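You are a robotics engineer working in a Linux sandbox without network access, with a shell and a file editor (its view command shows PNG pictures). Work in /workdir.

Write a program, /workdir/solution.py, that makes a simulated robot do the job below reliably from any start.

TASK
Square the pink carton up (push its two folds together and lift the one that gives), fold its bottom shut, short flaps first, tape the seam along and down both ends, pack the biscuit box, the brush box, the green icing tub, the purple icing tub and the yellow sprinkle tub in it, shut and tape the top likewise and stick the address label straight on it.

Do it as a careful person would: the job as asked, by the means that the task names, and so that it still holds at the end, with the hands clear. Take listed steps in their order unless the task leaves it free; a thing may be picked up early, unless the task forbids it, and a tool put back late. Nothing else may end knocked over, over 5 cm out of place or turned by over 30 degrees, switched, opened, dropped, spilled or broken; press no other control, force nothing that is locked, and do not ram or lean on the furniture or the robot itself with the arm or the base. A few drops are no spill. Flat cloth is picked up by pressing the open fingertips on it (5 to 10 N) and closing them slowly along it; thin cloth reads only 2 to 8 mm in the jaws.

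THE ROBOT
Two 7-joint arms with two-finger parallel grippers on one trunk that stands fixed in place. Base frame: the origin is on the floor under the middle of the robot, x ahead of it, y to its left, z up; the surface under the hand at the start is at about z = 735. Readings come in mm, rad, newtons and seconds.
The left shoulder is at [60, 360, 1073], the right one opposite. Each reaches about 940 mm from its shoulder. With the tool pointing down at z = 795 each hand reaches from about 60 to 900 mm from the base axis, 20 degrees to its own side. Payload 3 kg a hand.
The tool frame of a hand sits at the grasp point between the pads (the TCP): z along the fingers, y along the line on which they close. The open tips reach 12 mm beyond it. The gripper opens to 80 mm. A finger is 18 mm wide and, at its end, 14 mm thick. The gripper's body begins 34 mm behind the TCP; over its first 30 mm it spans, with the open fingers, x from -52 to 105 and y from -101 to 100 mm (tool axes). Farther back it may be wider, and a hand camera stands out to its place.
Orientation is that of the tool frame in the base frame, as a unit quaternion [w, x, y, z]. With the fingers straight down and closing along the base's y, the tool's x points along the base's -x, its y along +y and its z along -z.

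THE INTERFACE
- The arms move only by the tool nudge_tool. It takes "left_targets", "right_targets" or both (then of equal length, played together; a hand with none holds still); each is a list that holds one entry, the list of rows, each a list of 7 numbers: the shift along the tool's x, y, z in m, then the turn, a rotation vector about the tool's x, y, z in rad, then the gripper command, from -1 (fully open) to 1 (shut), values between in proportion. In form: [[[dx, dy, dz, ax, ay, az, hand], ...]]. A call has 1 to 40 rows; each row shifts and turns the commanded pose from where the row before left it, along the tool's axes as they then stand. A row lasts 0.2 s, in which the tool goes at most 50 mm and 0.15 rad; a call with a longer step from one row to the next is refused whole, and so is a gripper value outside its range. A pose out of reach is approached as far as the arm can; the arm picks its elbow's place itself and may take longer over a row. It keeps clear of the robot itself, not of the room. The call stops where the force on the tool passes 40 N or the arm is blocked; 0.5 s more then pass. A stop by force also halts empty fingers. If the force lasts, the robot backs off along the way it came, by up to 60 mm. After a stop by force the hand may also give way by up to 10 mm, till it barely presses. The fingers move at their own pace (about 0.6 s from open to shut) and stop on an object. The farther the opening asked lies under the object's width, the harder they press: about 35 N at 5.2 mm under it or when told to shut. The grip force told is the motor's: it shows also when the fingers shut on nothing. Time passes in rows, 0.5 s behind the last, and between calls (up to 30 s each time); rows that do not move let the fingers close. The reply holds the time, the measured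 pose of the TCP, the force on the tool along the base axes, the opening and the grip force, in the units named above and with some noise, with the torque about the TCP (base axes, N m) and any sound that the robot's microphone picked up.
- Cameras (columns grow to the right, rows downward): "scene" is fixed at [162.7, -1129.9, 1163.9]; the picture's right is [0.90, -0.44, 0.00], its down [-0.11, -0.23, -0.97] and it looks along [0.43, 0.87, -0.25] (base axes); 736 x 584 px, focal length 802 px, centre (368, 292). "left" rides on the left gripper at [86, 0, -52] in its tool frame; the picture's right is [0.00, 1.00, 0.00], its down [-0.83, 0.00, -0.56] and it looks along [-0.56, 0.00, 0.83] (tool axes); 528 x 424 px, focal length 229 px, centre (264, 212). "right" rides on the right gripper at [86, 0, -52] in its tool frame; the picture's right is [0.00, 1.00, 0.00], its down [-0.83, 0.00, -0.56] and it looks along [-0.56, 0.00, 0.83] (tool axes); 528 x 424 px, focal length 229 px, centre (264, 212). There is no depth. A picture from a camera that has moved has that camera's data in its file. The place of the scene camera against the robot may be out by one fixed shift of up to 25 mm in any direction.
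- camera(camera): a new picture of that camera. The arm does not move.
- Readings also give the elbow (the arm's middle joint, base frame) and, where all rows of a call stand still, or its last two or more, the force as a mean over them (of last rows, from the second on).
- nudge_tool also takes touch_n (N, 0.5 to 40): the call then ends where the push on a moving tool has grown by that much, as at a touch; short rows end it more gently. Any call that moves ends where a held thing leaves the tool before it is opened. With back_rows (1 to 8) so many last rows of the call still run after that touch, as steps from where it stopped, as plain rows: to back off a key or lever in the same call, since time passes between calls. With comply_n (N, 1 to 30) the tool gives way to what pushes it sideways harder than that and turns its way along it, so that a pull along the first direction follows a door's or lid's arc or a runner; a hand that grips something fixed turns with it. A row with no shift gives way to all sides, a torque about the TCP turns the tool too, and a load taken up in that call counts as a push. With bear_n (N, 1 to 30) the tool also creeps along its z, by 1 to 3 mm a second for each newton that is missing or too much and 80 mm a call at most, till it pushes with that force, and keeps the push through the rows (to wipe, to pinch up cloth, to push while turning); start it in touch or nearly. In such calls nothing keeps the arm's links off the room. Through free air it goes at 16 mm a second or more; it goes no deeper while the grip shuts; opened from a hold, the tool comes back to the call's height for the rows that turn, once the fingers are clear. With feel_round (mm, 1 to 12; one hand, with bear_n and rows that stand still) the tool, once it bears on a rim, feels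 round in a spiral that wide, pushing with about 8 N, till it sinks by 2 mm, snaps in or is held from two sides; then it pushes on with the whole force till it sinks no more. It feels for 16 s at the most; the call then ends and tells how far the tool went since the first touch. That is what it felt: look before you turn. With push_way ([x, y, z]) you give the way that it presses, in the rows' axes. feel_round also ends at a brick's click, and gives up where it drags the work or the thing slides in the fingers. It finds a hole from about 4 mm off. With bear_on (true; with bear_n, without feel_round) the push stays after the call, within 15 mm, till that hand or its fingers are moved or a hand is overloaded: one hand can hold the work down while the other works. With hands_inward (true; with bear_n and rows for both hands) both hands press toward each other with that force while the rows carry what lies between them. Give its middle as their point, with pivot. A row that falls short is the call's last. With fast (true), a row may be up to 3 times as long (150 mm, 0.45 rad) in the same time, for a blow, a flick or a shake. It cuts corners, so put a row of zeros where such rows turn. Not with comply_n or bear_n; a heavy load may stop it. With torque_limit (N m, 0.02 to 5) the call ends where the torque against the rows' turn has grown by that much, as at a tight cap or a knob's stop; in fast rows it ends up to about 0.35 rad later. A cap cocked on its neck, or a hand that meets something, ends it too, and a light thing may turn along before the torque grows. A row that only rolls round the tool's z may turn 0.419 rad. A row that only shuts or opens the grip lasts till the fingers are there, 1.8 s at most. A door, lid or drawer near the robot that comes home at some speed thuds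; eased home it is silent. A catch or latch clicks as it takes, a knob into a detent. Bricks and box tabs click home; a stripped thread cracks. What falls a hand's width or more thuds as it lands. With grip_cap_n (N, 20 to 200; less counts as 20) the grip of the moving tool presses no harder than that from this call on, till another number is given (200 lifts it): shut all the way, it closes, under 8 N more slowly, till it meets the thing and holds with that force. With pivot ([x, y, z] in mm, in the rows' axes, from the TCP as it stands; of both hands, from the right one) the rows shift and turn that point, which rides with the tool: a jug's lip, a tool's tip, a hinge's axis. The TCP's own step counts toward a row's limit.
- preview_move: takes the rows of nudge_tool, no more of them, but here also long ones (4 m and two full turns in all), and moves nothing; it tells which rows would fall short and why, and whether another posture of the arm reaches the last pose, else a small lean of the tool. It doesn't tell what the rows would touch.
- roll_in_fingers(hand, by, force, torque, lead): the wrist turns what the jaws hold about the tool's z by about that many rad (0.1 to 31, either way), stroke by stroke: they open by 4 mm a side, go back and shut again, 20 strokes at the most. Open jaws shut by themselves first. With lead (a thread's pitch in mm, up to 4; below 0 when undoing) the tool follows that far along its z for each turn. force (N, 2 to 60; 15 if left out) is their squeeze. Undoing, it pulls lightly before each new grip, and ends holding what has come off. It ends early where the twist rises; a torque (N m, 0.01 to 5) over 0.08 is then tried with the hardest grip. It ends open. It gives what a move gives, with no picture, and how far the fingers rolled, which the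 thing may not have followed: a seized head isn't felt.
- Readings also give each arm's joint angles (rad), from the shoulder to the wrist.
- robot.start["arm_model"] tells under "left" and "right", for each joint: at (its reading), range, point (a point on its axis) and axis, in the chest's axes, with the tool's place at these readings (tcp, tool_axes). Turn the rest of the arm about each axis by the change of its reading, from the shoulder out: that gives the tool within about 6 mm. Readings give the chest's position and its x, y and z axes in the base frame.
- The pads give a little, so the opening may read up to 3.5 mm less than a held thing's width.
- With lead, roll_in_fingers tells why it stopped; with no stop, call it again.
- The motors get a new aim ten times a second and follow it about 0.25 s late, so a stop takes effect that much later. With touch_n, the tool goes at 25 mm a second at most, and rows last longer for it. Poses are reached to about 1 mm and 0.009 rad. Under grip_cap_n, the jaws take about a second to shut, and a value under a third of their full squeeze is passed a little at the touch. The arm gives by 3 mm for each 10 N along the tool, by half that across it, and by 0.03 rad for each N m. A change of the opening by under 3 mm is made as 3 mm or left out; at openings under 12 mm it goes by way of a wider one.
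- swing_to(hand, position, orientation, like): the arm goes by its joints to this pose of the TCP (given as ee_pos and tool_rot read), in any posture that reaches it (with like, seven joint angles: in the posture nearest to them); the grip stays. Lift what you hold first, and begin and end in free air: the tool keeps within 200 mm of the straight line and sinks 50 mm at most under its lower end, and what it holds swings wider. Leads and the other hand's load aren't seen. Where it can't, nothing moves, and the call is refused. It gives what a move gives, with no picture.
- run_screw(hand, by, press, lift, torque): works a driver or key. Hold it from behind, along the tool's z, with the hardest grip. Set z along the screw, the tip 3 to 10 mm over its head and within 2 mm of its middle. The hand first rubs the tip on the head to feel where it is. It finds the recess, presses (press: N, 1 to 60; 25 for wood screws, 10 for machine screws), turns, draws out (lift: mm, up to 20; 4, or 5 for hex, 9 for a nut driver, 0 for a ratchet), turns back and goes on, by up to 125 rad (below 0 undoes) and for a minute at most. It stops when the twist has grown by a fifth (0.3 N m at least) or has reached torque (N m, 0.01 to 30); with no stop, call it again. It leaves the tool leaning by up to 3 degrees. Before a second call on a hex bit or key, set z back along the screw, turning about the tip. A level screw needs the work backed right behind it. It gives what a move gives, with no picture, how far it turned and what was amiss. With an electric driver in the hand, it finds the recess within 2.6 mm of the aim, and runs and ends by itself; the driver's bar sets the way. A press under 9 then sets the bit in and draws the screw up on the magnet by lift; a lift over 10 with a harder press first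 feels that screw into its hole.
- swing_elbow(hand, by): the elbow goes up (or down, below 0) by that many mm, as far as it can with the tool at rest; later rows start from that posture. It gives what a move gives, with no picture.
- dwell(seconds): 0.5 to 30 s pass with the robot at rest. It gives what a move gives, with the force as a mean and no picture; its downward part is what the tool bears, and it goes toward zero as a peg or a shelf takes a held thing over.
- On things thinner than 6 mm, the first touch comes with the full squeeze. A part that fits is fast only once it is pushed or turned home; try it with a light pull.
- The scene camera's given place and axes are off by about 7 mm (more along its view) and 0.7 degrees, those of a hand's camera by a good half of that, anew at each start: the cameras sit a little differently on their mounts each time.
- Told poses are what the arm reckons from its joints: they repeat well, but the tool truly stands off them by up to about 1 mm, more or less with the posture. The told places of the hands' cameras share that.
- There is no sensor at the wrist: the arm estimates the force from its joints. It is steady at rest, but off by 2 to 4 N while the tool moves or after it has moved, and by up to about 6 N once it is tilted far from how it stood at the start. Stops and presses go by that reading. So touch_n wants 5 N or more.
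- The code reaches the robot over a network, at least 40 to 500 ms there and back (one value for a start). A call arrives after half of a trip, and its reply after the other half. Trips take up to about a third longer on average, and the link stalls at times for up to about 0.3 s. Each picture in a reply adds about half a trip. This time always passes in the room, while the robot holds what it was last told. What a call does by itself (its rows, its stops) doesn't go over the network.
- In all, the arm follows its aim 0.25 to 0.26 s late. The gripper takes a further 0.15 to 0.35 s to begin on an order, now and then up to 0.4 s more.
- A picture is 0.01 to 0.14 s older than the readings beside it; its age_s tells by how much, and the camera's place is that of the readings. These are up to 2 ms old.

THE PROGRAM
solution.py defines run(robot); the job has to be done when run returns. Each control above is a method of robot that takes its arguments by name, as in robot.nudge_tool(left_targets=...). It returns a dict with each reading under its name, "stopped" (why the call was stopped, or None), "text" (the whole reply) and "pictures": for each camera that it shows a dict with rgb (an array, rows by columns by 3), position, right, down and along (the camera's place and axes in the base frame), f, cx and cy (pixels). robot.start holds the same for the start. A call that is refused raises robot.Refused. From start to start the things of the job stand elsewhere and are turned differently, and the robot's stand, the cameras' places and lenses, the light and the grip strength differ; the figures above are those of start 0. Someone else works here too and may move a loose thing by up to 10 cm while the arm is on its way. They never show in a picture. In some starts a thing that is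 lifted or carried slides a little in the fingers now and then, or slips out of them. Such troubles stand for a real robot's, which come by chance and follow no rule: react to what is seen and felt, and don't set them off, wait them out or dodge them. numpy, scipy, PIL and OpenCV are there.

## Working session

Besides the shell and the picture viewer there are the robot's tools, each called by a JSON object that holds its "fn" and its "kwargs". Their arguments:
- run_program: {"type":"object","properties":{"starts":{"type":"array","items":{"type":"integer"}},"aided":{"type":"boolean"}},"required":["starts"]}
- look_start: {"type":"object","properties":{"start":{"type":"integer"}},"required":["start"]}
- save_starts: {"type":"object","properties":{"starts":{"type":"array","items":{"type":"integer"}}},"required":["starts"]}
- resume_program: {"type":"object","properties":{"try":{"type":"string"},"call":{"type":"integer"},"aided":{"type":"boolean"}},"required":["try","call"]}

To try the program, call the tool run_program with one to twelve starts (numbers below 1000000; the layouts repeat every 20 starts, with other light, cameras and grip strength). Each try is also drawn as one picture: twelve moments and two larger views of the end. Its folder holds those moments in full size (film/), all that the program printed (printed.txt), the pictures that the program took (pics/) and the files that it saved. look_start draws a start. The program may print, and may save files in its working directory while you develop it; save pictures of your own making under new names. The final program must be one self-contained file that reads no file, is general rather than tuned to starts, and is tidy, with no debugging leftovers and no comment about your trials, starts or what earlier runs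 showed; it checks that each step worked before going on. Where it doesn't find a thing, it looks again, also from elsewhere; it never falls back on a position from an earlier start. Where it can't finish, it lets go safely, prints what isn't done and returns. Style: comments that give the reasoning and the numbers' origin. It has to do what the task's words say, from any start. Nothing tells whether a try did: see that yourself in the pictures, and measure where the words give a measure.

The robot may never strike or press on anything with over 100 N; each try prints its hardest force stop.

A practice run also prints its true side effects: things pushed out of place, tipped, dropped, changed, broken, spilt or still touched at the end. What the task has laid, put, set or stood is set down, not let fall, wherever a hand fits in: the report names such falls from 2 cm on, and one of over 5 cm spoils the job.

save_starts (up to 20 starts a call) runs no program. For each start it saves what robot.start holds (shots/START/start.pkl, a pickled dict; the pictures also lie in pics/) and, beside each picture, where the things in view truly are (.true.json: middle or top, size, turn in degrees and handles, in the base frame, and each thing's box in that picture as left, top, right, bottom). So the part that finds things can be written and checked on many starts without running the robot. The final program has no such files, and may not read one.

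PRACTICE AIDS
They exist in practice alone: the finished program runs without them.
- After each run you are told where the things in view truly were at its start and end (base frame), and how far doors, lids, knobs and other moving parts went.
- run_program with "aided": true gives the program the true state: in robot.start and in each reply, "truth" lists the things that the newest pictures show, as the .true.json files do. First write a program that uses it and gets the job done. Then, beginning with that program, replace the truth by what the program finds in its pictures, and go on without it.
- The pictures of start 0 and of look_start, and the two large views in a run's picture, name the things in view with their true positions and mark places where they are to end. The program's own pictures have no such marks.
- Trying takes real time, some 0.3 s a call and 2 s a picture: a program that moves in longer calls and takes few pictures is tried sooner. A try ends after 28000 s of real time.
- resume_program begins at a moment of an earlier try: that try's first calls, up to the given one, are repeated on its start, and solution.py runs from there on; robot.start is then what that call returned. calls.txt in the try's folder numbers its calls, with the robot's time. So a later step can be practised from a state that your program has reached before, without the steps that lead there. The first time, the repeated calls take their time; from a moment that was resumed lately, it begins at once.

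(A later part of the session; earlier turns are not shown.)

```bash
        find_carton(b, look(b, 'scene', 'left'))
        box = b.box
        bearing = tip_pose(box.top + 62 * box.f - 10 * box.s - 10 * Z, leaning(box.f * cosd(20) + box.s * sind(20), 20), 1)
        way = [shifted(bearing, 110 * Z + 40 * box.f), shifted(bearing, 25 * Z), bearing]
        b.ready({'left': way + [bearing] * 4, 'right': self.course(8, 9) * 3 + self.course(9, 13)}, 80, stay=('right',))
        b.move('left', way[1], step=15)
        b.move('left', bearing, step=3, still=2)
        find_carton(b, look(b, 'scene', 'left'))
        self.go((120, 22, FAR), (130, 6, FAR), (130, -7, FAR), step=3, still=3)
        self.press(-1, 0, 18)
        wall = self.place[0]
        for up in (-18, -28, -38, -48):
            self.go((self.place[0] - 0.5, up, FAR), step=3, still=3)
        self.cut(wall - 3)
        self.go((135, -48, 45), (160, -48, 45), step=8, still=3)
        b.move('left', way[0], step=15)
        b.park('left')
        self.go((160, 45, 35), (100, 80, 25), (-190, 130, 0), step=20)

    def cut(self, along):
        """Rocks the gun back about its roller till the blade meets the tape."""
        self.b.heard.clear()
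        for lean in (70, 60, 50, 45, 42, 39, 36, 33, 30, 27, 24):
            self.go((along, -48, lean), step=8, still=3)
            if self.b.heard['snap']:
                break

    def lay(self):
        self.b.park('left')
        self.b.ready({'right': self.course()}, alone=True)
        self.hold_flaps()
        self.up_right_wall()
        self.along_seam()
        self.down_left_wall()


def taped(b):
    """Whether tape is seen all along the seam and down both end walls. Glare may hide it from one of the cameras."""
    b.home()
    views = look(b)
    if not find_carton(b, views):
        raise Trouble('the carton is not seen')
    box, (scene, left, right) = b.box, views
    seam, down = box.top + np.arange(-100, 101, 5)[:, None] * box.s, box.top - np.arange(5, 35, 3)[:, None] * Z
    return all(max(view.share('orange', points)[1] for view in facing) > 0.7 for points, facing in
               ((seam, views), (down - END * box.s, (scene, right)), (down + END * box.s, (left,))))


def seal(b):
    if 'right' in b.held:
        put_gun_back(b)
    if b.box.flaps['far'] > 85 and taped(b):
        return
    take_gun(b)
    Strip(b).lay()
    put_gun_back(b)
    if not taped(b):
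        raise Trouble('the tape does not run along the seam and down both ends')
E
cat > src/i_pack.py <<'E'


# ---------------------------------------------------------------- packing

# The short flaps are bent far into the carton to make them stay, which leaves the goods only the middle 60 mm
# of its length: three tubs on the floor, the biscuit box across them and the brush box on top. The hand is
# nearly as long as the opening, so it dips in tilted and leans its camera clear of the rim.
# `bite` is the TCP's height as a thing is taken and `depth` as it is let go, both above the work top: taken by its
# top, a thing hangs as deep into the carton as can be.
Berth = namedtuple('Berth', 'along across bite depth tilt lean')
BERTHS = dict(zip(GOODS, (Berth(-18, 36, 37, 61, 14, 20), Berth(-18, -36, 37, 61, 14, 20), Berth(18, 0, 37, 61, 14, 14),
                          Berth(0, 0, 32, 75, 0, 14), Berth(0, 0, 15, 93, 0, 0))))


def pick_way(name, place, turn):
    pose = vec(*place[:2], TABLE + BERTHS[name].bite), leaning(rot(Z, place[2] + turn) @ X, -BERTHS[name].lean)
    return [shifted(pose, Z * rise) for rise in (240, 45, 0)]


def stow_way(name, box, side):
    berth = BERTHS[name]
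    R = rot(np.cross(box.s * (np.sign(berth.along) or 1), Z), berth.tilt) @ leaning(box.f * side, -berth.lean)
    return [(box.foot(up) + berth.along * box.s + berth.across * box.f, R) for up in (265, 165, berth.depth)]


def stow_side(b, name, hand):
    """To which side of the carton the hand's camera is best turned, as (score, side)."""
    sides = [np.sign(BERTHS[name].across)] if BERTHS[name].across else (-1, 1)
    return max((b.score({hand: stow_way(name, b.box, side)}, alone=True), side) for side in sides)


def picks(b, name, box):
    """Turns at which the hand fits over the thing, as (room, turn), roomiest first."""
    length, width, _, _ = GOODS[name]
    blocks = b.clutter(name) + [(*box.rim[:2], box.yaw, along, across, box.rim[2] + 35, 0)
                                for along, across in ((END + 72, 78), (END, 78 + 72))]        # the splayed flaps
    return sorted(((min(gap_to_blocks(hand_balls(pick_way(name, b.places[name], turn)[2:], width + 18), blocks), 15), turn)
                   for turn in range(0, 360, 15 if length == width else 180)), reverse=True)


def make_way(b):
    """Slides the carton away from the next of the goods where the hand does not fit between."""
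    waiting = [name for name in GOODS if name not in b.packed]

    def merit(box):
        passed = [Box(x, y, 90, True) for x, y in ((box.rim[0], b.box.rim[1]), box.rim[:2])]
        if min(gap_to_blocks(footprint(at), b.clutter()) for at in passed) < 8:
            return -np.inf
        rooms = [min(picks(b, name, box)[0][0], 10) for name in waiting]
        return 2 * rooms[0] + sum(rooms) - np.abs(box.rim - b.box.rim).sum() / 25

    if picks(b, waiting[0], b.box)[0][0] < 8:
        x, y, _ = b.box.rim
        xs = [x, *np.arange(x - 25, max(b.edge + 70, 320), -25)]
        shove(b, max((Box(x, y + dy, 90, True) for x in xs for dy in range(-100, 101, 25)), key=merit))


def fetch(b, name):
    length, width, height, _ = GOODS[name]
    make_way(b)
    choices = []
    for hand in HANDS:
        stowing = stow_side(b, name, hand)[0]
        for room, turn in picks(b, name, b.box)[:16]:
            way = pick_way(name, b.places[name], turn)
            if options := b.options({hand: way}, alone=True):
                swing = np.abs(options[0][1][hand] - b.get(hand, 'joint angles')).max()
                # The leaflet leans back right behind the goods, so the hand should reach little past them.
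                past = (hand_balls(way[2:], width + 18) - np.r_[way[2][0], 0]) @ vec(1, 0, -0.5, 1)
                choices.append((min(options[0][0], stowing, 0.3) + room / 30 - swing / 50 - past.max() / 250, hand, turn))
    if not choices:
        raise Trouble(f'the {name} is out of reach')
    _, hand, turn = max(choices)
    b.park(other(hand))
    b.ready({hand: pick_way(name, b.places[name], turn)}, width + 18)
    way = close_in(b, hand, name, lambda place: pick_way(name, place, turn))
    b.move(hand, way[1])
    if b.move(hand, way[2], step=5, touch_n=8) and b.aim[hand][0][2] > way[2][0][2] + 3:
        raise Trouble(f'the hand meets something above the {name}')
    radius = 0.65 * max(width, height)
    b.take(hand, name, width, np.array([[x * (length - width), 0, BERTHS[name].bite - height / 2, radius] for x in (-0.5, 0, 0.5)]))
    b.move(hand, way[0], step=25)


def stow(b, hand):
    name = b.held[hand].name
    width, side = GOODS[name][1], stow_side(b, name, hand)[1]

    def check():
        if not b.grips(hand, width):
            b.let_go(hand, width + 18)
            raise Trouble(f'the {name} has slipped out of the hand')

    check()
    b.ready({hand: stow_way(name, b.box, side)})
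    way = stow_way(name, see_carton(b), side)
    b.move(hand, *way[:2])
    check()
    slide = see_held(b, hand, hand) * vec(1, 0, 0)         # sinking is felt; the lean has to stay as it is
    way = [slid(pose, slide) for pose in way]
    b.move(hand, way[1], shifted(way[2], 50 * Z), step=15)
    if b.move(hand, way[2], step=5, touch_n=7) and b.aim[hand][0][2] > way[2][0][2] + 14:
        raise Trouble(f'the {name} does not go in')
    b.let_go(hand, width + 8)
    b.move(hand, way[1], step=15)
    b.move(hand, way[0])


def lies_inside(b, name, views):
    """Whether a good part of the thing's top is seen in the carton; walls and shade may hide the rest."""
    length, width, height, colour = GOODS[name]
    berth = BERTHS[name]
    level = b.box.foot(min(berth.depth - berth.bite, 6 if length == width else 99) + height)
    points = level + grid(np.arange(-96, 97, 4), np.arange(-68, 69, 4), 0) @ rot(Z, b.box.yaw).T
    return max(np.prod(view.share(colour, points)) for view in views) * 4 * 4 > 0.15 * length * width


def pack(b, name):
    if not b.held:
        if b.places[name] is not None and name not in b.blocks and lies_inside(b, name, look(b, *HANDS)):
            return b.packed.append(name)
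        fetch(b, name)
    hand, = b.held
    stow(b, hand)
    if not lies_inside(b, name, look(b, hand)):
        raise Trouble(f'the {name} is not seen in the carton')
    b.packed.append(name)


def shut_top(b):
    if max(b.box.flaps.values()) < -30:
        shove(b, work_place(b, True))
    shut(b)
E
cat > src/j_label.py <<'E'


# ---------------------------------------------------------------- the address label

LABEL_BITE = 17                  # how much of the label's free end the fingers take


def pinching(tip, way, pitch):
    """The left hand's pose that holds the label at this point, running along `way` and down by `pitch`.

    The fingers cross the label at 35 degrees. Straight along it, the wrist would be stretched and could not turn.
    """
    R = frame(way * cosd(pitch) - Z * sind(pitch), np.cross(Z, way)) @ rot(Y, 35)
    return tip - R[:, 2] * TIP, R


def peel_way(place):
    """Gets under the end that overhangs the feeder, lifts that stiff end as the jaws shut, and draws the label off."""
    way = rot(Z, place[2]) @ X
    tip = vec(*place[:2], FEEDER_TOP) - way * (LABEL_LENGTH / 2 - LABEL_BITE)
    return [pinching(tip + Z * up - way * back, way, pitch) for back, up, pitch in
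            ((50, 130, 35), (50, 35, 35), (0, 7, 35), (0, 17, 35), (20, 55, 35), (0, 200, 85))]


def label_spot(box, along):
    # As on the leaflet: in the middle of one long flap's length, 33 mm beside the seam.
    return box.top + 33 * box.f + along * box.s


def lay_way(box):
    """The hanging end lands first; the hand then draws back and down, so that the label trails and cannot curl under."""
    return [pinching(label_spot(box, along) + up * Z, -box.s, pitch) for along, up, pitch in
            ((50, 190, 85), (-10, 120, 55), (-10, 86, 55), (8, 74, 55), (22, 56, 55), (32, 38, 55), (38, 23, 55))]


def press_way(box, along, lean):
    pose = tip_pose(label_spot(box, along), leaning(-box.s, lean), 1 if lean else 0)
    return [shifted(pose, up * Z) for up in (10, -8)]


def press(b, way):
    """Comes down to a touch and 3 mm on, which is some 10 N."""
    b.move('right', way[0], step=20)
    b.move('right', way[1], touch_n=6)
    b.shift('right', -3 * Z, still=3)


def peel(b):
    b.park('right')
    b.ready({'left': peel_way(b.places['label']) + lay_way(b.box)}, 50)
    close_in(b, 'left', 'label', lambda place: peel_way(place)[:3])
    way = peel_way(b.places['label'])
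    b.move('left', way[1])
    b.move('left', way[2], step=6, still=1)
    b.jaws('left', 14)
    b.move('left', way[3], step=4, still=4, jaws=0)
    b.held['left'] = Hold('label', b.places['label'], way[3])
    b.move('left', way[4], step=6)
    b.move('left', way[5], lay_way(b.box)[0], step=25)


def lay_label(b):
    """The right hand pins the label's far end before the left one lets go; it would else follow the fingers."""
    way = lay_way(b.box)
    if b.score({'left': way}, stay=('left',), alone=True) < 0.03:
        b.ready({'left': way})                             # the long way here has brought a joint near its end
    watch = shifted(press_way(b.box, -45, 35)[0], 130 * Z - 70 * b.box.s)
    b.ready({'left': way + way[-1:], 'right': [watch] * len(way) + press_way(b.box, -25, 35)[1:]}, 36, stay=('left',))
    box = see_carton(b, 'scene', 'right')
    way = lay_way(box)
    b.move('left', *way[:2], step=15)
    b.move('left', *way[2:], step=5)
    first, second = (press_way(box, along, 35) for along in (-45, -25))
    press(b, first)
    b.move('right', first[0])
    press(b, second)
    b.let_go('left', 8)
    b.move('left', pinching(label_spot(box, 65) + 40 * Z, -box.s, 55), step=3)
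    b.shift('left', 150 * Z + 100 * box.s)
    b.move('right', second[0])


def rub_label(b):
    b.park('left')
    for along in (-8, 18, 44, -40):
        way = press_way(b.box, along, 0)
        press(b, way)
        b.move('right', way[0])
    b.shift('right', 150 * Z)


def label_on_top(b):
    """The label's (x, y, yaw) on the carton, or None."""
    b.home()
    views, guess = look(b), vec(*label_spot(b.box, 0)[:2], b.box.yaw)
    guesses = [guess + np.r_[along * b.box.s[:2], 0] for along in (0, -25, 25)]
    return best_fit(views[1:], label_shape(b.box.top[2]), guesses, vec(30, 30, 20), 0.5)


def stick_label(b):
    if b.held or label_on_top(b) is None:
        if not b.held:
            peel(b)
        lay_label(b)
    else:
        b.ready({'right': [shifted(press_way(b.box, 0, 0)[0], 150 * Z), *press_way(b.box, 0, 0)]}, 36)
    rub_label(b)
    place = label_on_top(b)
    if place is None:
        raise Trouble('the label is not seen on the carton')
    if abs(place[2] - b.box.yaw) > 10:
        print(f'The label is {abs(place[2] - b.box.yaw):.0f} degrees off straight.')
E
cat > src/k_main.py <<'E'


# ---------------------------------------------------------------- the job

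STEPS = (('finding the things', survey), ('squaring the carton up', square_up), ('standing it bottom up', upend),
         ('folding the bottom shut', shut), ('taping the bottom', seal), ('turning the carton over', turn_over),
         ('opening its top out', open_out), *((f'packing the {name}', partial(pack, name=name)) for name in GOODS),
         ('folding the top shut', shut_top), ('taping the top', seal), ('sticking the label on', stick_label))
TRIES = 4                        # each step looks at how things stand and does only what is still missing


def withdraw(b):
    """Lifts the hands straight up out of whatever they are in, the higher one first."""
    b.aim = {hand: b.pose(hand) for hand in HANDS}
    clear = max([TABLE + 200] + [block[5] + 70 for block in b.blocks.get('carton', [])])
    for hand in sorted(HANDS, key=lambda hand: -b.aim[hand][0][2]):
        rise = clear + 130 * (hand in b.held) - b.aim[hand][0][2]
        if rise > 0:
            try:
                b.shift(hand, rise * Z, step=15)
            except Trouble:
                pass                                       # as high as it goes; the swing from here checks its way


def give_up(b):
    """Sets down what is still held, where it was taken, and rests the hands."""
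    for hand, (name, _, grip) in list(b.held.items()):
        if name == 'tape gun':
            put_gun_back(b)
        else:
            b.ready({hand: [shifted(grip, 200 * Z), grip]})
            b.move(hand, shifted(grip, 30 * Z), step=20)
            b.move(hand, grip, step=5, touch_n=7)
            b.let_go(hand, min(b.get(hand, 'grip_width') + 16, 80))
            b.shift(hand, 200 * Z, step=20)
    b.home()


def carry_out(b, words, step):
    for tried in range(TRIES):
        try:
            if tried and step is not survey and not b.held:
                survey(b)
            step(b)
            return True
        except Trouble as trouble:
            print(f'While {words}: {trouble}.')
            withdraw(b)
    return False


def run(robot):
    b = Bot(robot)
    for k, (words, step) in enumerate(STEPS):
        if not carry_out(b, words, step):
            print('Not done: ' + ', '.join(words for words, _ in STEPS[k:]) + '.')
            try:
                give_up(b)
            except Trouble as trouble:
                print(f'While clearing the hands: {trouble}.')
            return
    print('The carton is packed, taped and labelled.')
E
cat > src/z_dev.py <<'E'


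# ---- development only
import json, time, traceback
np.set_printoptions(precision=1, suppress=True, linewidth=200)
_LOG = open('log.txt', 'w'); _LOOKS = open('looks.jsonl', 'w')
def debug(*a):
    _LOG.write(' '.join(str(x) for x in a) + '\n'); _LOG.flush()
_print = print
def print(*a): _print(*a, f'[#{_B.n} t={_B.reading["t"]:.0f}]'); debug('PRINT', *a)
def _wrap(owner, name):
    def deco(new):
        old = owner[name] if isinstance(owner, dict) else getattr(owner, name)
        f = lambda *a, **k: new(old, *a, **k)
        owner.__setitem__(name, f) if isinstance(owner, dict) else setattr(owner, name, f)
    return deco
G = globals()
@_wrap(Bot, '__init__')
def _(old, self, robot):
    global _B
    old(self, robot); self.truth = {}; self.n = 0; self.step = ''; _B = self
@_wrap(Bot, 'call')
def _(old, b, control, **kw):
    try: rep = old(b, control, **kw)
    except Trouble as e:
        debug('   >>', str(e)[:200]); raise
    b.n += 1
    for t in rep.get('truth') or []: b.truth[t['name']] = t
    if control != 'camera':
        hs = [h for h in HANDS if h + '_targets' in kw or kw.get('hand') == h]
        where = '<'.join(f.name for f in traceback.extract_stack()[::-1] if f.name not in ('_', '<lambda>', 'call', 'go', 'move', 'shift', 'run', 'carry_out', '<genexpr>', 'swing'))
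        debug(f"#{b.n} {b.reading['t']:.0f}s", '<'.join(where.split('<')[:2]), *(f"{h[0].upper()}{b.get(h,'ee_pos').round().astype(int)} F{b.get(h,'contact_force').round().astype(int)} w{b.get(h,'grip_width')}" for h in hs))
    for l in rep['text'].split('\n'):
        if not any(l.startswith(k) for k in ('t:', 'left_', 'right_', 'chest', 'left joints', 'right joints', 'taken', 'hardest press', 'stops so far')): debug('   >>', l[:300])
    return rep
@_wrap(Bot, 'route')
def _(old, b, hand, *a):
    gap, route = old(b, hand, *a)
    if gap < 12: debug('   route', hand, len(route), round(gap))
    return gap, route
@_wrap(Bot, 'ready')
def _(old, b, ways, jaws=None, **k):
    s = b.score(ways, **k)
    if s < 0.12: debug('   ready score', round(s, 2))
    return old(b, ways, jaws, **k)
@_wrap(G, 'look')
def _(old, b, *cams, **k):
    b.truth = {}; V = old(b, *cams, **k)
    _LOOKS.write(json.dumps({'n': b.n, 'kind': traceback.extract_stack()[-3].name, 'step': b.step, 'cams': cams or CAMERAS, 'truth': b.truth, 'mounts': b.mounts,
                             'reading': {k: v for k, v in b.reading.items() if k.startswith(('left_', 'right_')) or k == 't'}}, default=lambda a: np.asarray(a).tolist()) + '\n'); _LOOKS.flush()
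    return V
_FITS = []
@_wrap(G, 'fit')
def _(old, *a, **k):
    r = old(*a, **k); _FITS.append(f'{r[1]:.2f}/{r[2]}'); return r
def _fits():
    s = ' '.join(_FITS); _FITS.clear(); return s
def true_carton(T, standing):
    th = ([T[n]['now'] for n in T if n.endswith(('left wall', 'right wall'))] + [180 - T[n]['now'] for n in T if n.endswith('back wall')] + [np.nan])[0]
    if 'pink carton' not in T: return None
    c = T['pink carton']; a = vec(cosd(c['yaw']), sind(c['yaw']), 0)
    if not standing: return vec(*(vec(*c['centre']) - 105 * a)[:2], c['yaw'], th)
    up = c['centre'][2] < 845; t0 = 90 if np.isnan(th) else th; n = np.cross(Z, a) * (-1 if up else 1)
    C = vec(*c['centre']) + n * (1.5 + 75 * sind(t0)) + a * 75 * cosd(t0); box = Box(C[0], C[1], c['yaw'], up, 0, [np.nan] * 4)
    for name, t in T.items():
        if name.endswith('top flap' if up else 'bottom flap'):
            d = vec(*t['pivot']) - box.rim
            box.flaps[('left' if d @ box.s > 0 else 'right') if abs(d @ box.s) > 50 else ('far' if d @ box.f > 0 else 'near')] = t['now']
    box.skew = (90 - th) * np.sign((a @ box.s) * (n @ box.f)); return box.numbers()
@_wrap(G, 'find_carton')
def _(old, b, views):
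    ok = old(b, views); t = true_carton(b.truth, bool(b.box)); x = (b.box or b.tube).numbers() if ok else None
    e = None if t is None or x is None else x - t
    debug(f'   #{b.n} carton', x if x is None else x.round(), _fits(), *([] if e is None else ['err', e[:4], 'true', t[4:].round(), 'BAD' * bool(np.abs(e[:2]).max() > 3 and b.lessons)])); return ok
@_wrap(G, 'find')
def _(old, b, name, views):
    ok = old(b, name, views); t = b.truth.get({'tape gun': 'red tape gun', 'label': 'address label'}.get(name, name)); e = []
    if ok and t:
        e = b.places[name] - vec(*t.get('handles', [t['centre']])[0][:2], t['yaw'] + 90 * (name == 'label')); e[2] = wrap(e[2], 180) * (not name.endswith('tub')); e = ['err', e, 'BAD' * bool(np.abs(e).max() > (3 if len(views) < 3 else 5))]
    debug(f'   #{b.n} find', name, b.places[name].round() if ok else None, _fits(), *e); return ok
@_wrap(G, 'see_held')
def _(old, b, hand, *c):
    s = old(b, hand, *c); name, place, grip = b.held[hand]; t = b.truth.get({'tape gun': 'red tape gun'}.get(name, name)); p, R = b.pose(hand); e = []
    if t: e = ['true', grip[1].T @ (vec(*place[:2], TABLE + (GOODS[name][2] / 2 if name in GOODS else 29)) - grip[0]) - R.T @ (vec(*t.get('handles', [t['centre']])[0]) - p)]
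    debug(f'   #{b.n} held', name, s, _fits(), *e); return s
@_wrap(G, 'lies_inside')
def _(old, b, name, views):
    ok = old(b, name, views); t = b.truth.get(name); box = b.box
    debug(f'   #{b.n} inside', name, ok, *([vec((vec(*t['centre']) - box.rim) @ box.s, (vec(*t['centre']) - box.rim) @ box.f, t['centre'][2]).round(), 'tilt', t['tilt']] if t else [])); return ok
for _n in ('taped', 'label_on_top', 'work_place'):
    @_wrap(G, _n)
    def _(old, b, *a, _n=_n):
        r = old(b, *a); debug(f'   #{b.n}', _n, r.numbers()[:2] if isinstance(r, Box) else r, _fits())
        if _n == 'label_on_top' and r is not None: d = vec(*r[:2], 0) - b.box.foot(-TABLE); print('label at', vec(d @ b.box.s, d @ b.box.f, r[2] - b.box.yaw))
        return r
@_wrap(G, 'learn_mounts')
def _(old, b, views):
    try: old(b, views)
    finally: debug('   mounts', b.mounts, _fits())
@_wrap(G, 'carry_out')
def _(old, b, words, step):
    b.step = words; debug('=====', words, b.n, b.reading['t'], 'cpu', round(time.process_time()))
    try: return old(b, words, step)
    except Exception:
        debug(traceback.format_exc()); raise
E
cat > dev/b.sh <<'E'
#!/bin/bash
# b.sh final | b.sh [experiment]
cd /workdir
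if [ "$1" = final ]; then cat src/[a-y]_*.py > solution.py; else cat src/[a-z]_*.py ${1:+dev/$1.py} > solution.py; fi
python3 -m py_compile solution.py
E
dev/b.sh; wc solution.py; python3 - <<'E'
# crude undefined-name check
import ast,builtins
src=open('/workdir/solution.py').read(); t=ast.parse(src)
defined=set(dir(builtins))
for n in ast.walk(t):
    if isinstance(n,(ast.FunctionDef,ast.ClassDef)): defined.add(n.name)
    elif isinstance(n,ast.Name) and isinstance(n.ctx,ast.Store): defined.add(n.id)
    elif isinstance(n,ast.arg): defined.add(n.arg)
    elif isinstance(n,ast.alias): defined.add((n.asname or n.name).split('.')[0])
    elif isinstance(n,ast.ExceptHandler) and n.name: defined.add(n.name)
print({n.id for n in ast.walk(t) if isinstance(n,ast.Name) and n.id not in defined})
E
```

```text
 1954 12749 93772 solution.py
set()
```

```bash
cd /workdir && ls && wc -l src/* && cat dev/b.sh && ls runs | tail -5
```

```text
__pycache__
dev
pics
runs
shots
solution.py
src
start0
v
   99 src/a_base.py
  323 src/b_arm.py
   75 src/c_things.py
  278 src/c_vision.py
  194 src/d_eyes.py
  110 src/e_stand.py
  137 src/f_flaps.py
  123 src/g_carry.py
  203 src/h_tape.py
  133 src/i_pack.py
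  112 src/j_label.py
   62 src/k_main.py
  105 src/z_dev.py
 1954 total
#!/bin/bash
# b.sh final | b.sh [experiment]
cd /workdir
if [ "$1" = final ]; then cat src/[a-y]_*.py > solution.py; else cat src/[a-z]_*.py ${1:+dev/$1.py} > solution.py; fi
python3 -m py_compile solution.py
070_start4
071_start14
071_start18
072_start14
072_start2
```

```bash
cd /workdir && cat src/a_base.py src/b_arm.py
```

```text
import re
from collections import Counter, namedtuple
from functools import partial

import cv2
import numpy as np
from scipy.spatial.transform import Rotation

X, Y, Z = np.eye(3)
DOWN = np.diag([-1.0, 1.0, -1.0])      # tool axes with the fingers straight down
HANDS = ('left', 'right')
CAMERAS = ('scene', *HANDS)


class Trouble(Exception):
    """A step has not gone as meant; whoever catches this looks again before going on."""


# ---------------------------------------------------------------- geometry
# Lengths are mm and angles degrees. A pose is (position, matrix of axes); a way is a list of poses.

def vec(*v):
    return np.array(v, float)


def unit(v):
    return np.asarray(v, float) / np.linalg.norm(v)


def sind(a):
    return np.sin(np.radians(a))


def cosd(a):
    return np.cos(np.radians(a))


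def heading(v):
    return np.degrees(np.arctan2(v[1], v[0]))


def wrap(angle, period=360):
    return (angle + period / 2) % period - period / 2


def rot(axis, angle):
    return Rotation.from_rotvec(unit(axis) * np.radians(angle)).as_matrix()


def frame(z, x):
    """Axes with this z, and with their x as near to the given one as can be."""
    z = unit(z)
    x = unit(x - z * np.dot(x, z))
    return np.column_stack([x, np.cross(z, x), z])


def shifted(pose, by):
    return pose[0] + by, pose[1]


def slid(pose, slide):
    """The pose for a hand whose load has slid between the pads: along the tool's x and z, and about its y."""
    return pose[0] + pose[1] @ vec(slide[0], 0, slide[1]), pose[1] @ rot(Y, slide[2])


def steps_between(a, b, step, turn):
    """How many steps of at most `step` mm and `turn` rad lead from one pose to the other."""
    angle = Rotation.from_matrix(a[1].T @ b[1]).magnitude()
    return int(max(1, np.ceil(max(np.linalg.norm(b[0] - a[0]) / step, angle / turn) - 1e-6)))


def between(a, b, n):
    spin = Rotation.from_matrix(a[1].T @ b[1]).as_rotvec()
    return [(a[0] + (b[0] - a[0]) * k, a[1] @ Rotation.from_rotvec(spin * k).as_matrix())
            for k in np.arange(1, n + 1) / n]


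def filled(ways, step, turn):
    """The hands' ways (of equal length) with poses put in between, still in step with each other."""
    out = {hand: [way[0]] for hand, way in ways.items()}
    for k in range(1, len(next(iter(ways.values())))):
        n = max(steps_between(way[k - 1], way[k], step, turn) for way in ways.values())
        for hand, way in ways.items():
            out[hand] += between(way[k - 1], way[k], n)
    return out


def part(ways, start, stop=None):
    return {hand: way[start:stop] for hand, way in ways.items()}


def joined(stages):
    return {hand: [pose for ways in stages.values() for pose in ways[hand]] for hand in HANDS}


def paired(moments):
    """A list of (left pose, right pose) as the two hands' ways."""
    return {hand: [m[i] for m in moments] for i, hand in enumerate(HANDS)}


# ---------------------------------------------------------------- the arms

class Arm:
    """One arm's kinematics from robot.start['arm_model'], for many postures at once."""

    # Balls (x, y, z, radius; tool axes) that wrap the fingers, the gripper's body, its camera and the wrist.
    HAND = np.array([[0, y, -5, 18] for y in (-45, 45)]
                    + [[0, y, -66, 33] for y in (-72, -36, 0, 36, 72)] + [[0, y, -110, 28] for y in (-62, 62)]
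                    + [[86, 0, -52, 20], [55, 0, -78, 12], [-36, 0, -66, 18]]
                    + [[0, 0, -115, 44], [0, 0, -160, 46], [0, 0, -207, 52], [0, 0, -240, 46]], float)
    LINK_RADII = vec(65, 70, 60, 58, 36, 50, 55)       # upper arm, elbow, then along the forearm

    def __init__(self, model, chest, side):
        self.side = side
        self.zero, self.limits = np.array(model['at']), np.array(model['range'])
        self.points, self.axes = np.array(model['point']) + chest, np.array([unit(a) for a in model['axis']])
        self.tcp, self.tool = np.array(model['tcp']) + chest, np.array(model['tool_axes']).T
        self.cross = np.array([np.cross(np.eye(3), a) for a in self.axes])
        self.load = np.zeros((0, 4))                   # balls round what the hand holds

    def forward(self, q):
        d = (q - self.zero)[:, :, None, None]
        turns = np.eye(3) + np.sin(d) * self.cross + (1 - np.cos(d)) * (self.cross @ self.cross)
        R, t = np.tile(np.eye(3), (len(q), 1, 1)), np.zeros((len(q), 3))
        points, axes = np.empty((len(q), 7, 3)), np.empty((len(q), 7, 3))
        for i in range(7):
            points[:, i], axes[:, i] = R @ self.points[i] + t, R @ self.axes[i]
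            R = R @ turns[:, i]
            t = points[:, i] - R @ self.points[i]
        return R @ self.tcp + t, R @ self.tool, points, axes

    def inverse(self, pose, q, rounds=3):
        """Damped least-motion steps toward the pose, as the robot takes them; also the error left."""
        for k in range(rounds + 1):
            p, R, points, axes = self.forward(q)
            e = np.hstack([(pose[0] - p) / 300, Rotation.from_matrix(pose[1] @ R.transpose(0, 2, 1)).as_rotvec()])
            error = np.abs(e).max(1)
            if k == rounds or error.max() < 2e-3:
                return q, error
            J = np.concatenate([np.cross(axes, p[:, None] - points) / 300, axes], 2)
            dq = (J @ np.linalg.solve(J.transpose(0, 2, 1) @ J + 1e-3 * np.eye(6), e[..., None]))[..., 0]
            q = np.clip(q + dq * np.minimum(1, 0.4 / (np.abs(dq).max(1, keepdims=True) + 1e-9)), *self.limits.T)

    def postures(self, pose, now):
        """Distinct postures that reach the pose, from seeds near the present one and spread widely."""
        rng = np.random.default_rng(0)
        q = rng.uniform([-1.0, -0.6, -1.0, 1.2, -2.3, -0.3, -3.4], [1.4, 1.0, 1.0, 2.8, 2.3, 2.8, 1.9], (90, 7))
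        q[0], q[1:20] = now, now + rng.normal(0, 0.3, (19, 7))
        q, error = self.inverse(pose, np.clip(q, *self.limits.T), 40)
        kept = []
        for one in q[error < 3e-3]:
            if all(np.abs(one - other).max() > 0.12 for other in kept):
                kept.append(one)
        return np.array(kept).reshape(-1, 7)

    def follow(self, q, way):
        track = []
        for pose in way:
            q, error = self.inverse(pose, q)
            track.append((q, error))
        return map(np.array, zip(*track))

    def balls(self, q):
        """Balls (x, y, z, radius) round the links (the first 7), the gripper (the next 12), the wrist and the load."""
        p, R, points, axes = self.forward(q.reshape(-1, 7))
        elbow, wrist, beam = points[:, 3], points[:, 4], -self.side * 80 * axes[:, 5]
        forearm = 384 * np.sign(np.sum(axes[:, 4] * (wrist - elbow), 1, keepdims=True)) * axes[:, 4]
        links = np.stack([(points[:, 1] + 2 * points[:, 2]) / 3, elbow, wrist - 0.8 * forearm, wrist - 0.55 * forearm,
                          wrist - 0.28 * forearm + beam, wrist + beam, wrist], 1)
        carried = np.vstack([self.HAND, self.load])
        middles = np.concatenate([links, p[:, None] + carried[:, :3] @ R.transpose(0, 2, 1)], 1)
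        radii = np.broadcast_to(np.r_[self.LINK_RADII, carried[:, 3]][:, None], (*middles.shape[:2], 1))
        return np.concatenate([middles, radii], 2).reshape(*q.shape[:-1], -1, 4)


def gap_between(a, b, grippers=False):
    """Least gap between two arms' balls. Gripper against gripper may be left out: those are placed on purpose."""
    a, b = a[..., :, None, :], b[..., None, :, :]
    gaps = np.linalg.norm(a[..., :3] - b[..., :3], axis=-1) - a[..., 3] - b[..., 3]
    if not grippers:
        gaps[..., 7:19, 7:19] = np.inf
    return gaps.min((-1, -2))


def gap_to_blocks(balls, blocks):
    """Least gap to blocks that stand on the work top: (x, y, yaw, half length, half width, top, corner radius)."""
    x, y, z, r = np.moveaxis(balls, -1, 0)
    gaps = np.full(x.shape, 500.0)
    for bx, by, yaw, length, width, top, corner in blocks:
        along, across = (x - bx) * cosd(yaw) + (y - by) * sind(yaw), (y - by) * cosd(yaw) - (x - bx) * sind(yaw)
        along, across = np.abs(along) - length + corner, np.abs(across) - width + corner
        aside = np.hypot(np.maximum(along, 0), np.maximum(across, 0)) + np.minimum(np.maximum(along, across), 0) - corner
        inside = np.minimum(np.maximum(aside, z - top), 0)
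        gaps = np.minimum(gaps, np.hypot(np.maximum(aside, 0), np.maximum(z - top, 0)) + inside)
    return (gaps - r).min(-1)


def hand_balls(way, opening):
    """Small balls over fingers, body, camera, back plate and wrist, at each pose of the way."""
    shape = np.array([[0, side * (opening / 2 + y), z, 9] for side in (1, -1) for y, z in ((6, 4), (9, -10), (14, -25))]
                     + [[x, y, z, r] for wide, z, r in ((14, -40, 6), (22, -70, 10), (18, -95, 10)) for x in (wide, -wide)
                        for y in np.linspace(r - 101, 101 - r, 11)]
                     + [[92, 0, -61, 21], [55, 0, -78, 10]] + [[-48, y, z, 5] for y in (14, -14) for z in (-55, -84)]
                     + Arm.HAND[-4:].tolist())
    return np.vstack([np.c_[p + shape[:, :3] @ R.T, shape[:, 3]] for p, R in way])


def gap_to_room(balls, blocks):
    """Least gap to the wall on the left, to the trunk and, for the links, to what stands on the work top."""
    x, y, z, r = np.moveaxis(balls, -1, 0)
    return np.min([(np.minimum(535 - y, np.hypot(x + 20, y) - 150) - r).min(-1), (z - r - TABLE)[..., :7].min(-1),
                   gap_to_blocks(balls[..., :7, :], blocks)], 0)


def plan(arms, now, ways, blocks, stay=(), alone=False):
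    """Postures to begin the ways in, best first, as (score, {hand: joint angles}).

    The robot keeps its posture along rows, so the start has to suit the whole way. The score is the
    least of: room to the joints' limits in rad, gaps in 100 mm, and a penalty for poses out of reach.
    Hands in `stay` keep the posture they have; with `alone` the other arm will be out of the way.
    """
    ways, found = filled(ways, 40, 0.15), {}
    for hand, arm in arms.items():
        if hand not in ways:
            found[hand] = now[hand][None], np.ones(1), np.zeros(1), arm.balls(now[hand][None])[None]
            continue
        q = now[hand][None] if hand in stay else arm.postures(ways[hand][0], now[hand])
        if not len(q):
            return []
        track, error = arm.follow(q, ways[hand])
        balls = arm.balls(track)
        room = np.minimum(track - arm.limits[:, 0], arm.limits[:, 1] - track).min((0, 2))
        score = np.min([room - 10 * np.maximum(error.max(0) - 0.01, 0), gap_to_room(balls, blocks).min(0) / 100,
                        (balls[:, :, 1, 2].min(0) - 1050) / 300], 0)
        # A short swing, a smooth track and an upright elbow are liked.
        cost = (0.02 * np.linalg.norm(q - now[hand], axis=1) + 0.03 * np.abs(track[:, :, [0, 2]]).mean((0, 2))
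                + 0.1 * np.abs(np.diff(track, axis=0, append=track[-1:])).max((0, 2)))
        best = np.argsort(cost - np.minimum(score, 0.35))[:12]
        found[hand] = q[best], score[best], cost[best], balls[::2, best]
    (ql, sl, cl, bl), (qr, sr, cr, br) = found['left'], found['right']
    score = np.minimum(sl[:, None], sr)
    if not alone:
        score = np.minimum(score, gap_between(bl[:, :, None], br[:, None]).min(0) / 100)
    merit = np.minimum(score, 0.3) + (0.3 * np.minimum(sl, 0.35) - cl)[:, None] + 0.3 * np.minimum(sr, 0.35) - cr
    order = zip(*np.unravel_index(np.argsort(-merit, axis=None), merit.shape))
    return [(score[i, j], {'left': ql[i], 'right': qr[j]}) for i, j in order]


Hold = namedtuple('Hold', 'name place grip')       # a thing, where it stood, and the hand's pose that took it there
HOME = {'left': (vec(480, 300, 1140), DOWN), 'right': (vec(480, -300, 1140), DOWN)}     # with a view of the work
PARK = {'left': (vec(580, 420, 1200), DOWN), 'right': (vec(580, -420, 1200), DOWN)}     # out of the other's way


def other(hand):
    return HANDS[hand == 'left']


class Bot:
    """The robot, moved by poses in the base frame, and what it knows of the work."""

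    def __init__(self, robot):
        self.robot, self.reading, self.heard = robot, dict(robot.start), Counter()
        chest = np.array(robot.start['chest position'])
        self.arms = {hand: Arm(robot.start['arm_model'][hand], chest, side) for hand, side in zip(HANDS, (1, -1))}
        self.aim = {hand: self.pose(hand) for hand in HANDS}
        self.opening = {hand: 80 for hand in HANDS}
        self.mounts, self.casts, self.lessons = {camera: np.zeros(6) for camera in CAMERAS}, {}, 0
        self.tube = self.box = self.edge = None        # the carton lying or standing; the work top's near edge
        self.places, self.blocks = {}, {}              # what stands about, by name: (x, y, yaw) and the room it takes
        self.held, self.packed = {}, []                # a Hold by hand; the goods in the carton

    def get(self, hand, what):
        return np.array(self.reading[f'{hand}_{what}'], float)

    def pose(self, hand):
        w, x, y, z = self.get(hand, 'tool_rot')
        return self.get(hand, 'ee_pos'), Rotation.from_quat([x, y, z, w]).as_matrix()

    def call(self, control, **arguments):
        try:
            reply = getattr(self.robot, control)(**arguments)
        except self.robot.Refused as refusal:
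            raise Trouble(f'{control} refused: {refusal}')
        self.reading.update(reply)
        for sounds in re.findall(r'heard: (.*)', reply['text']):
            self.heard.update(sounds.split(', '))
        return reply

    def go(self, ways, step=40, turn=0.13, still=0, jaws=None, **options):
        """Follows the ways by rows of at most `step` mm and `turn` rad, then rests for `still` rows.

        Returns True where a touch that was asked for ended the move; any other stop is a Trouble.
        """
        ways = filled({hand: [self.aim[hand], *way] for hand, way in ways.items()}, step, turn)
        rows = {}
        for hand, way in ways.items():
            way += way[-1:] * still
            if jaws is not None:
                self.opening[hand] = jaws
            rows[hand] = [[*map(float, R.T @ (q - p) / 1000), *map(float, Rotation.from_matrix(R.T @ Q).as_rotvec()),
                           float(1 - self.opening[hand] / 40)] for (p, R), (q, Q) in zip(way, way[1:])]
        for i in range(0, len(rows[hand]), 40):
            reply = self.call('nudge_tool', **{f'{hand}_targets': [rows[hand][i:i + 40]] for hand in ways}, **options)
            if reply['stopped'] or 'out of reach' in reply['text']:
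                self.aim.update({hand: self.pose(hand) for hand in ways})
                if reply['stopped'] and 'touch_n' in options:
                    return True
                raise Trouble(reply['stopped'] or 'a pose was out of reach')
        self.aim.update({hand: way[-1] for hand, way in ways.items()})
        return False

    def move(self, hand, *way, **how):
        return self.go({hand: way}, **how)

    def shift(self, hand, by, **how):
        return self.move(hand, shifted(self.aim[hand], by), **how)

    def jaws(self, hand, opening, still=4, **options):
        self.move(hand, self.aim[hand], jaws=opening, still=still, **options)

    def take(self, hand, name, width, balls):
        """Shuts the jaws on a thing; lets go again unless they read about its width. `balls` wrap it, in tool axes."""
        opening = self.opening[hand]
        self.jaws(hand, 0)
        if not self.grips(hand, width):
            self.jaws(hand, opening)
            raise Trouble(f'the {name} is not between the fingers')
        self.held[hand], self.arms[hand].load = Hold(name, self.places[name], self.aim[hand]), balls
        del self.blocks[name]

    def grips(self, hand, width):
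        return -5 < self.get(hand, 'grip_width') - width < 3           # the pads give by up to 3.5 mm

    def let_go(self, hand, opening):
        self.jaws(hand, opening)
        self.held.pop(hand, None)
        self.arms[hand].load = np.zeros((0, 4))

    def dwell(self, seconds):
        self.call('dwell', seconds=seconds)

    def clutter(self, *but):
        return [block for name, blocks in self.blocks.items() if name not in ('carton', *but) for block in blocks]

    def options(self, ways, **how):
        return plan(self.arms, {hand: self.get(hand, 'joint angles') for hand in HANDS}, ways, self.clutter(), **how)

    def score(self, ways, **how):
        options = self.options(ways, **how)
        return options[0][0] if options else -9

    def ready(self, ways, jaws=None, stay=(), alone=False):
        """Swings to the first poses of the ways, in postures that suit the whole of them."""
        options = self.options(ways, stay=stay, alone=alone)
        if not options:
            raise Trouble('no posture reaches the place')
        movers = [hand for hand in ways if hand not in stay]
        if jaws is not None and any(self.opening[hand] != jaws for hand in movers):
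            self.go({hand: [self.aim[hand]] for hand in movers}, jaws=jaws)
        for tried, (_, posture) in enumerate(options[:6]):
            waiting = list(movers)
            while waiting:
                (_, route), hand = max(((self.route(hand, ways[hand][0], posture[hand], tried > 0), hand)
                                        for hand in waiting), key=lambda r: r[0][0])
                if not all(self.swing(hand, *leg) for leg in route):
                    break
                waiting.remove(hand)
            else:
                return
        raise Trouble('the arms find no way to their places')

    def route(self, hand, pose, posture, roundabout):
        """Swings, as (pose, posture), that end there and brush nothing; also their least gap.

        A swing goes evenly by the joints. Where that is not clear, it is made higher up or by way of the rest pose.
        """
        arm, now = self.arms[hand], self.get(hand, 'joint angles')
        neighbour = self.arms[other(hand)].balls(self.get(other(hand), 'joint angles'))
        blocks = self.clutter() + self.blocks.get('carton', [])

        def leg(pose, near):
            return pose, arm.inverse(pose, near[None], 20)[0][0]

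        def gap(route):
            stops = [now] + [q for _, q in route]
            gaps = [25]
            for a, b in zip(stops, stops[1:]):
                track = np.linspace(a, b, 16)[1:-1]
                balls, heights = arm.balls(track), arm.forward(np.vstack([a, b, track]))[0][:, 2]
                gaps += [gap_to_blocks(balls, blocks).min(), gap_between(balls, neighbour, True).min(),
                         gap_to_room(balls, blocks).min() + 15, heights[2:].min() - heights[:2].min() + 60]
            return min(gaps)

        goal, rest = (pose, posture), leg(HOME[hand], arm.zero)
        up, over = leg(shifted(self.aim[hand], 110 * Z), now), leg(shifted(pose, 110 * Z), posture)
        routes = [[rest, goal], [rest, over, goal], [up, rest, goal], [up, rest, over, goal]]
        routes += [] if roundabout else [[goal], [over, goal], [up, goal], [up, over, goal]]
        return max(((gap(route), route) for route in routes), key=lambda r: r[0] - 2 * len(r[1]))

    def swing(self, hand, pose, posture):
        x, y, z, w = map(float, Rotation.from_matrix(pose[1]).as_quat())
        try:
            reply = self.call('swing_to', hand=hand, position=pose[0].tolist(), orientation=[w, x, y, z],
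                              like=posture.tolist())
        except Trouble:
            return False
        self.aim[hand] = self.pose(hand)
        if reply['stopped']:
            raise Trouble(reply['stopped'])
        return True

    def rest(self, places, *hands):
        """Swings the hands to their places of rest, HOME or PARK."""
        away = [hand for hand in hands or HANDS if steps_between(self.aim[hand], places[hand], 5, 0.1) > 1]
        if away:
            self.ready({hand: [places[hand]] for hand in away})

    def home(self, *hands):
        self.rest(HOME, *hands)

    def park(self, *hands):
        self.rest(PARK, *hands)
```

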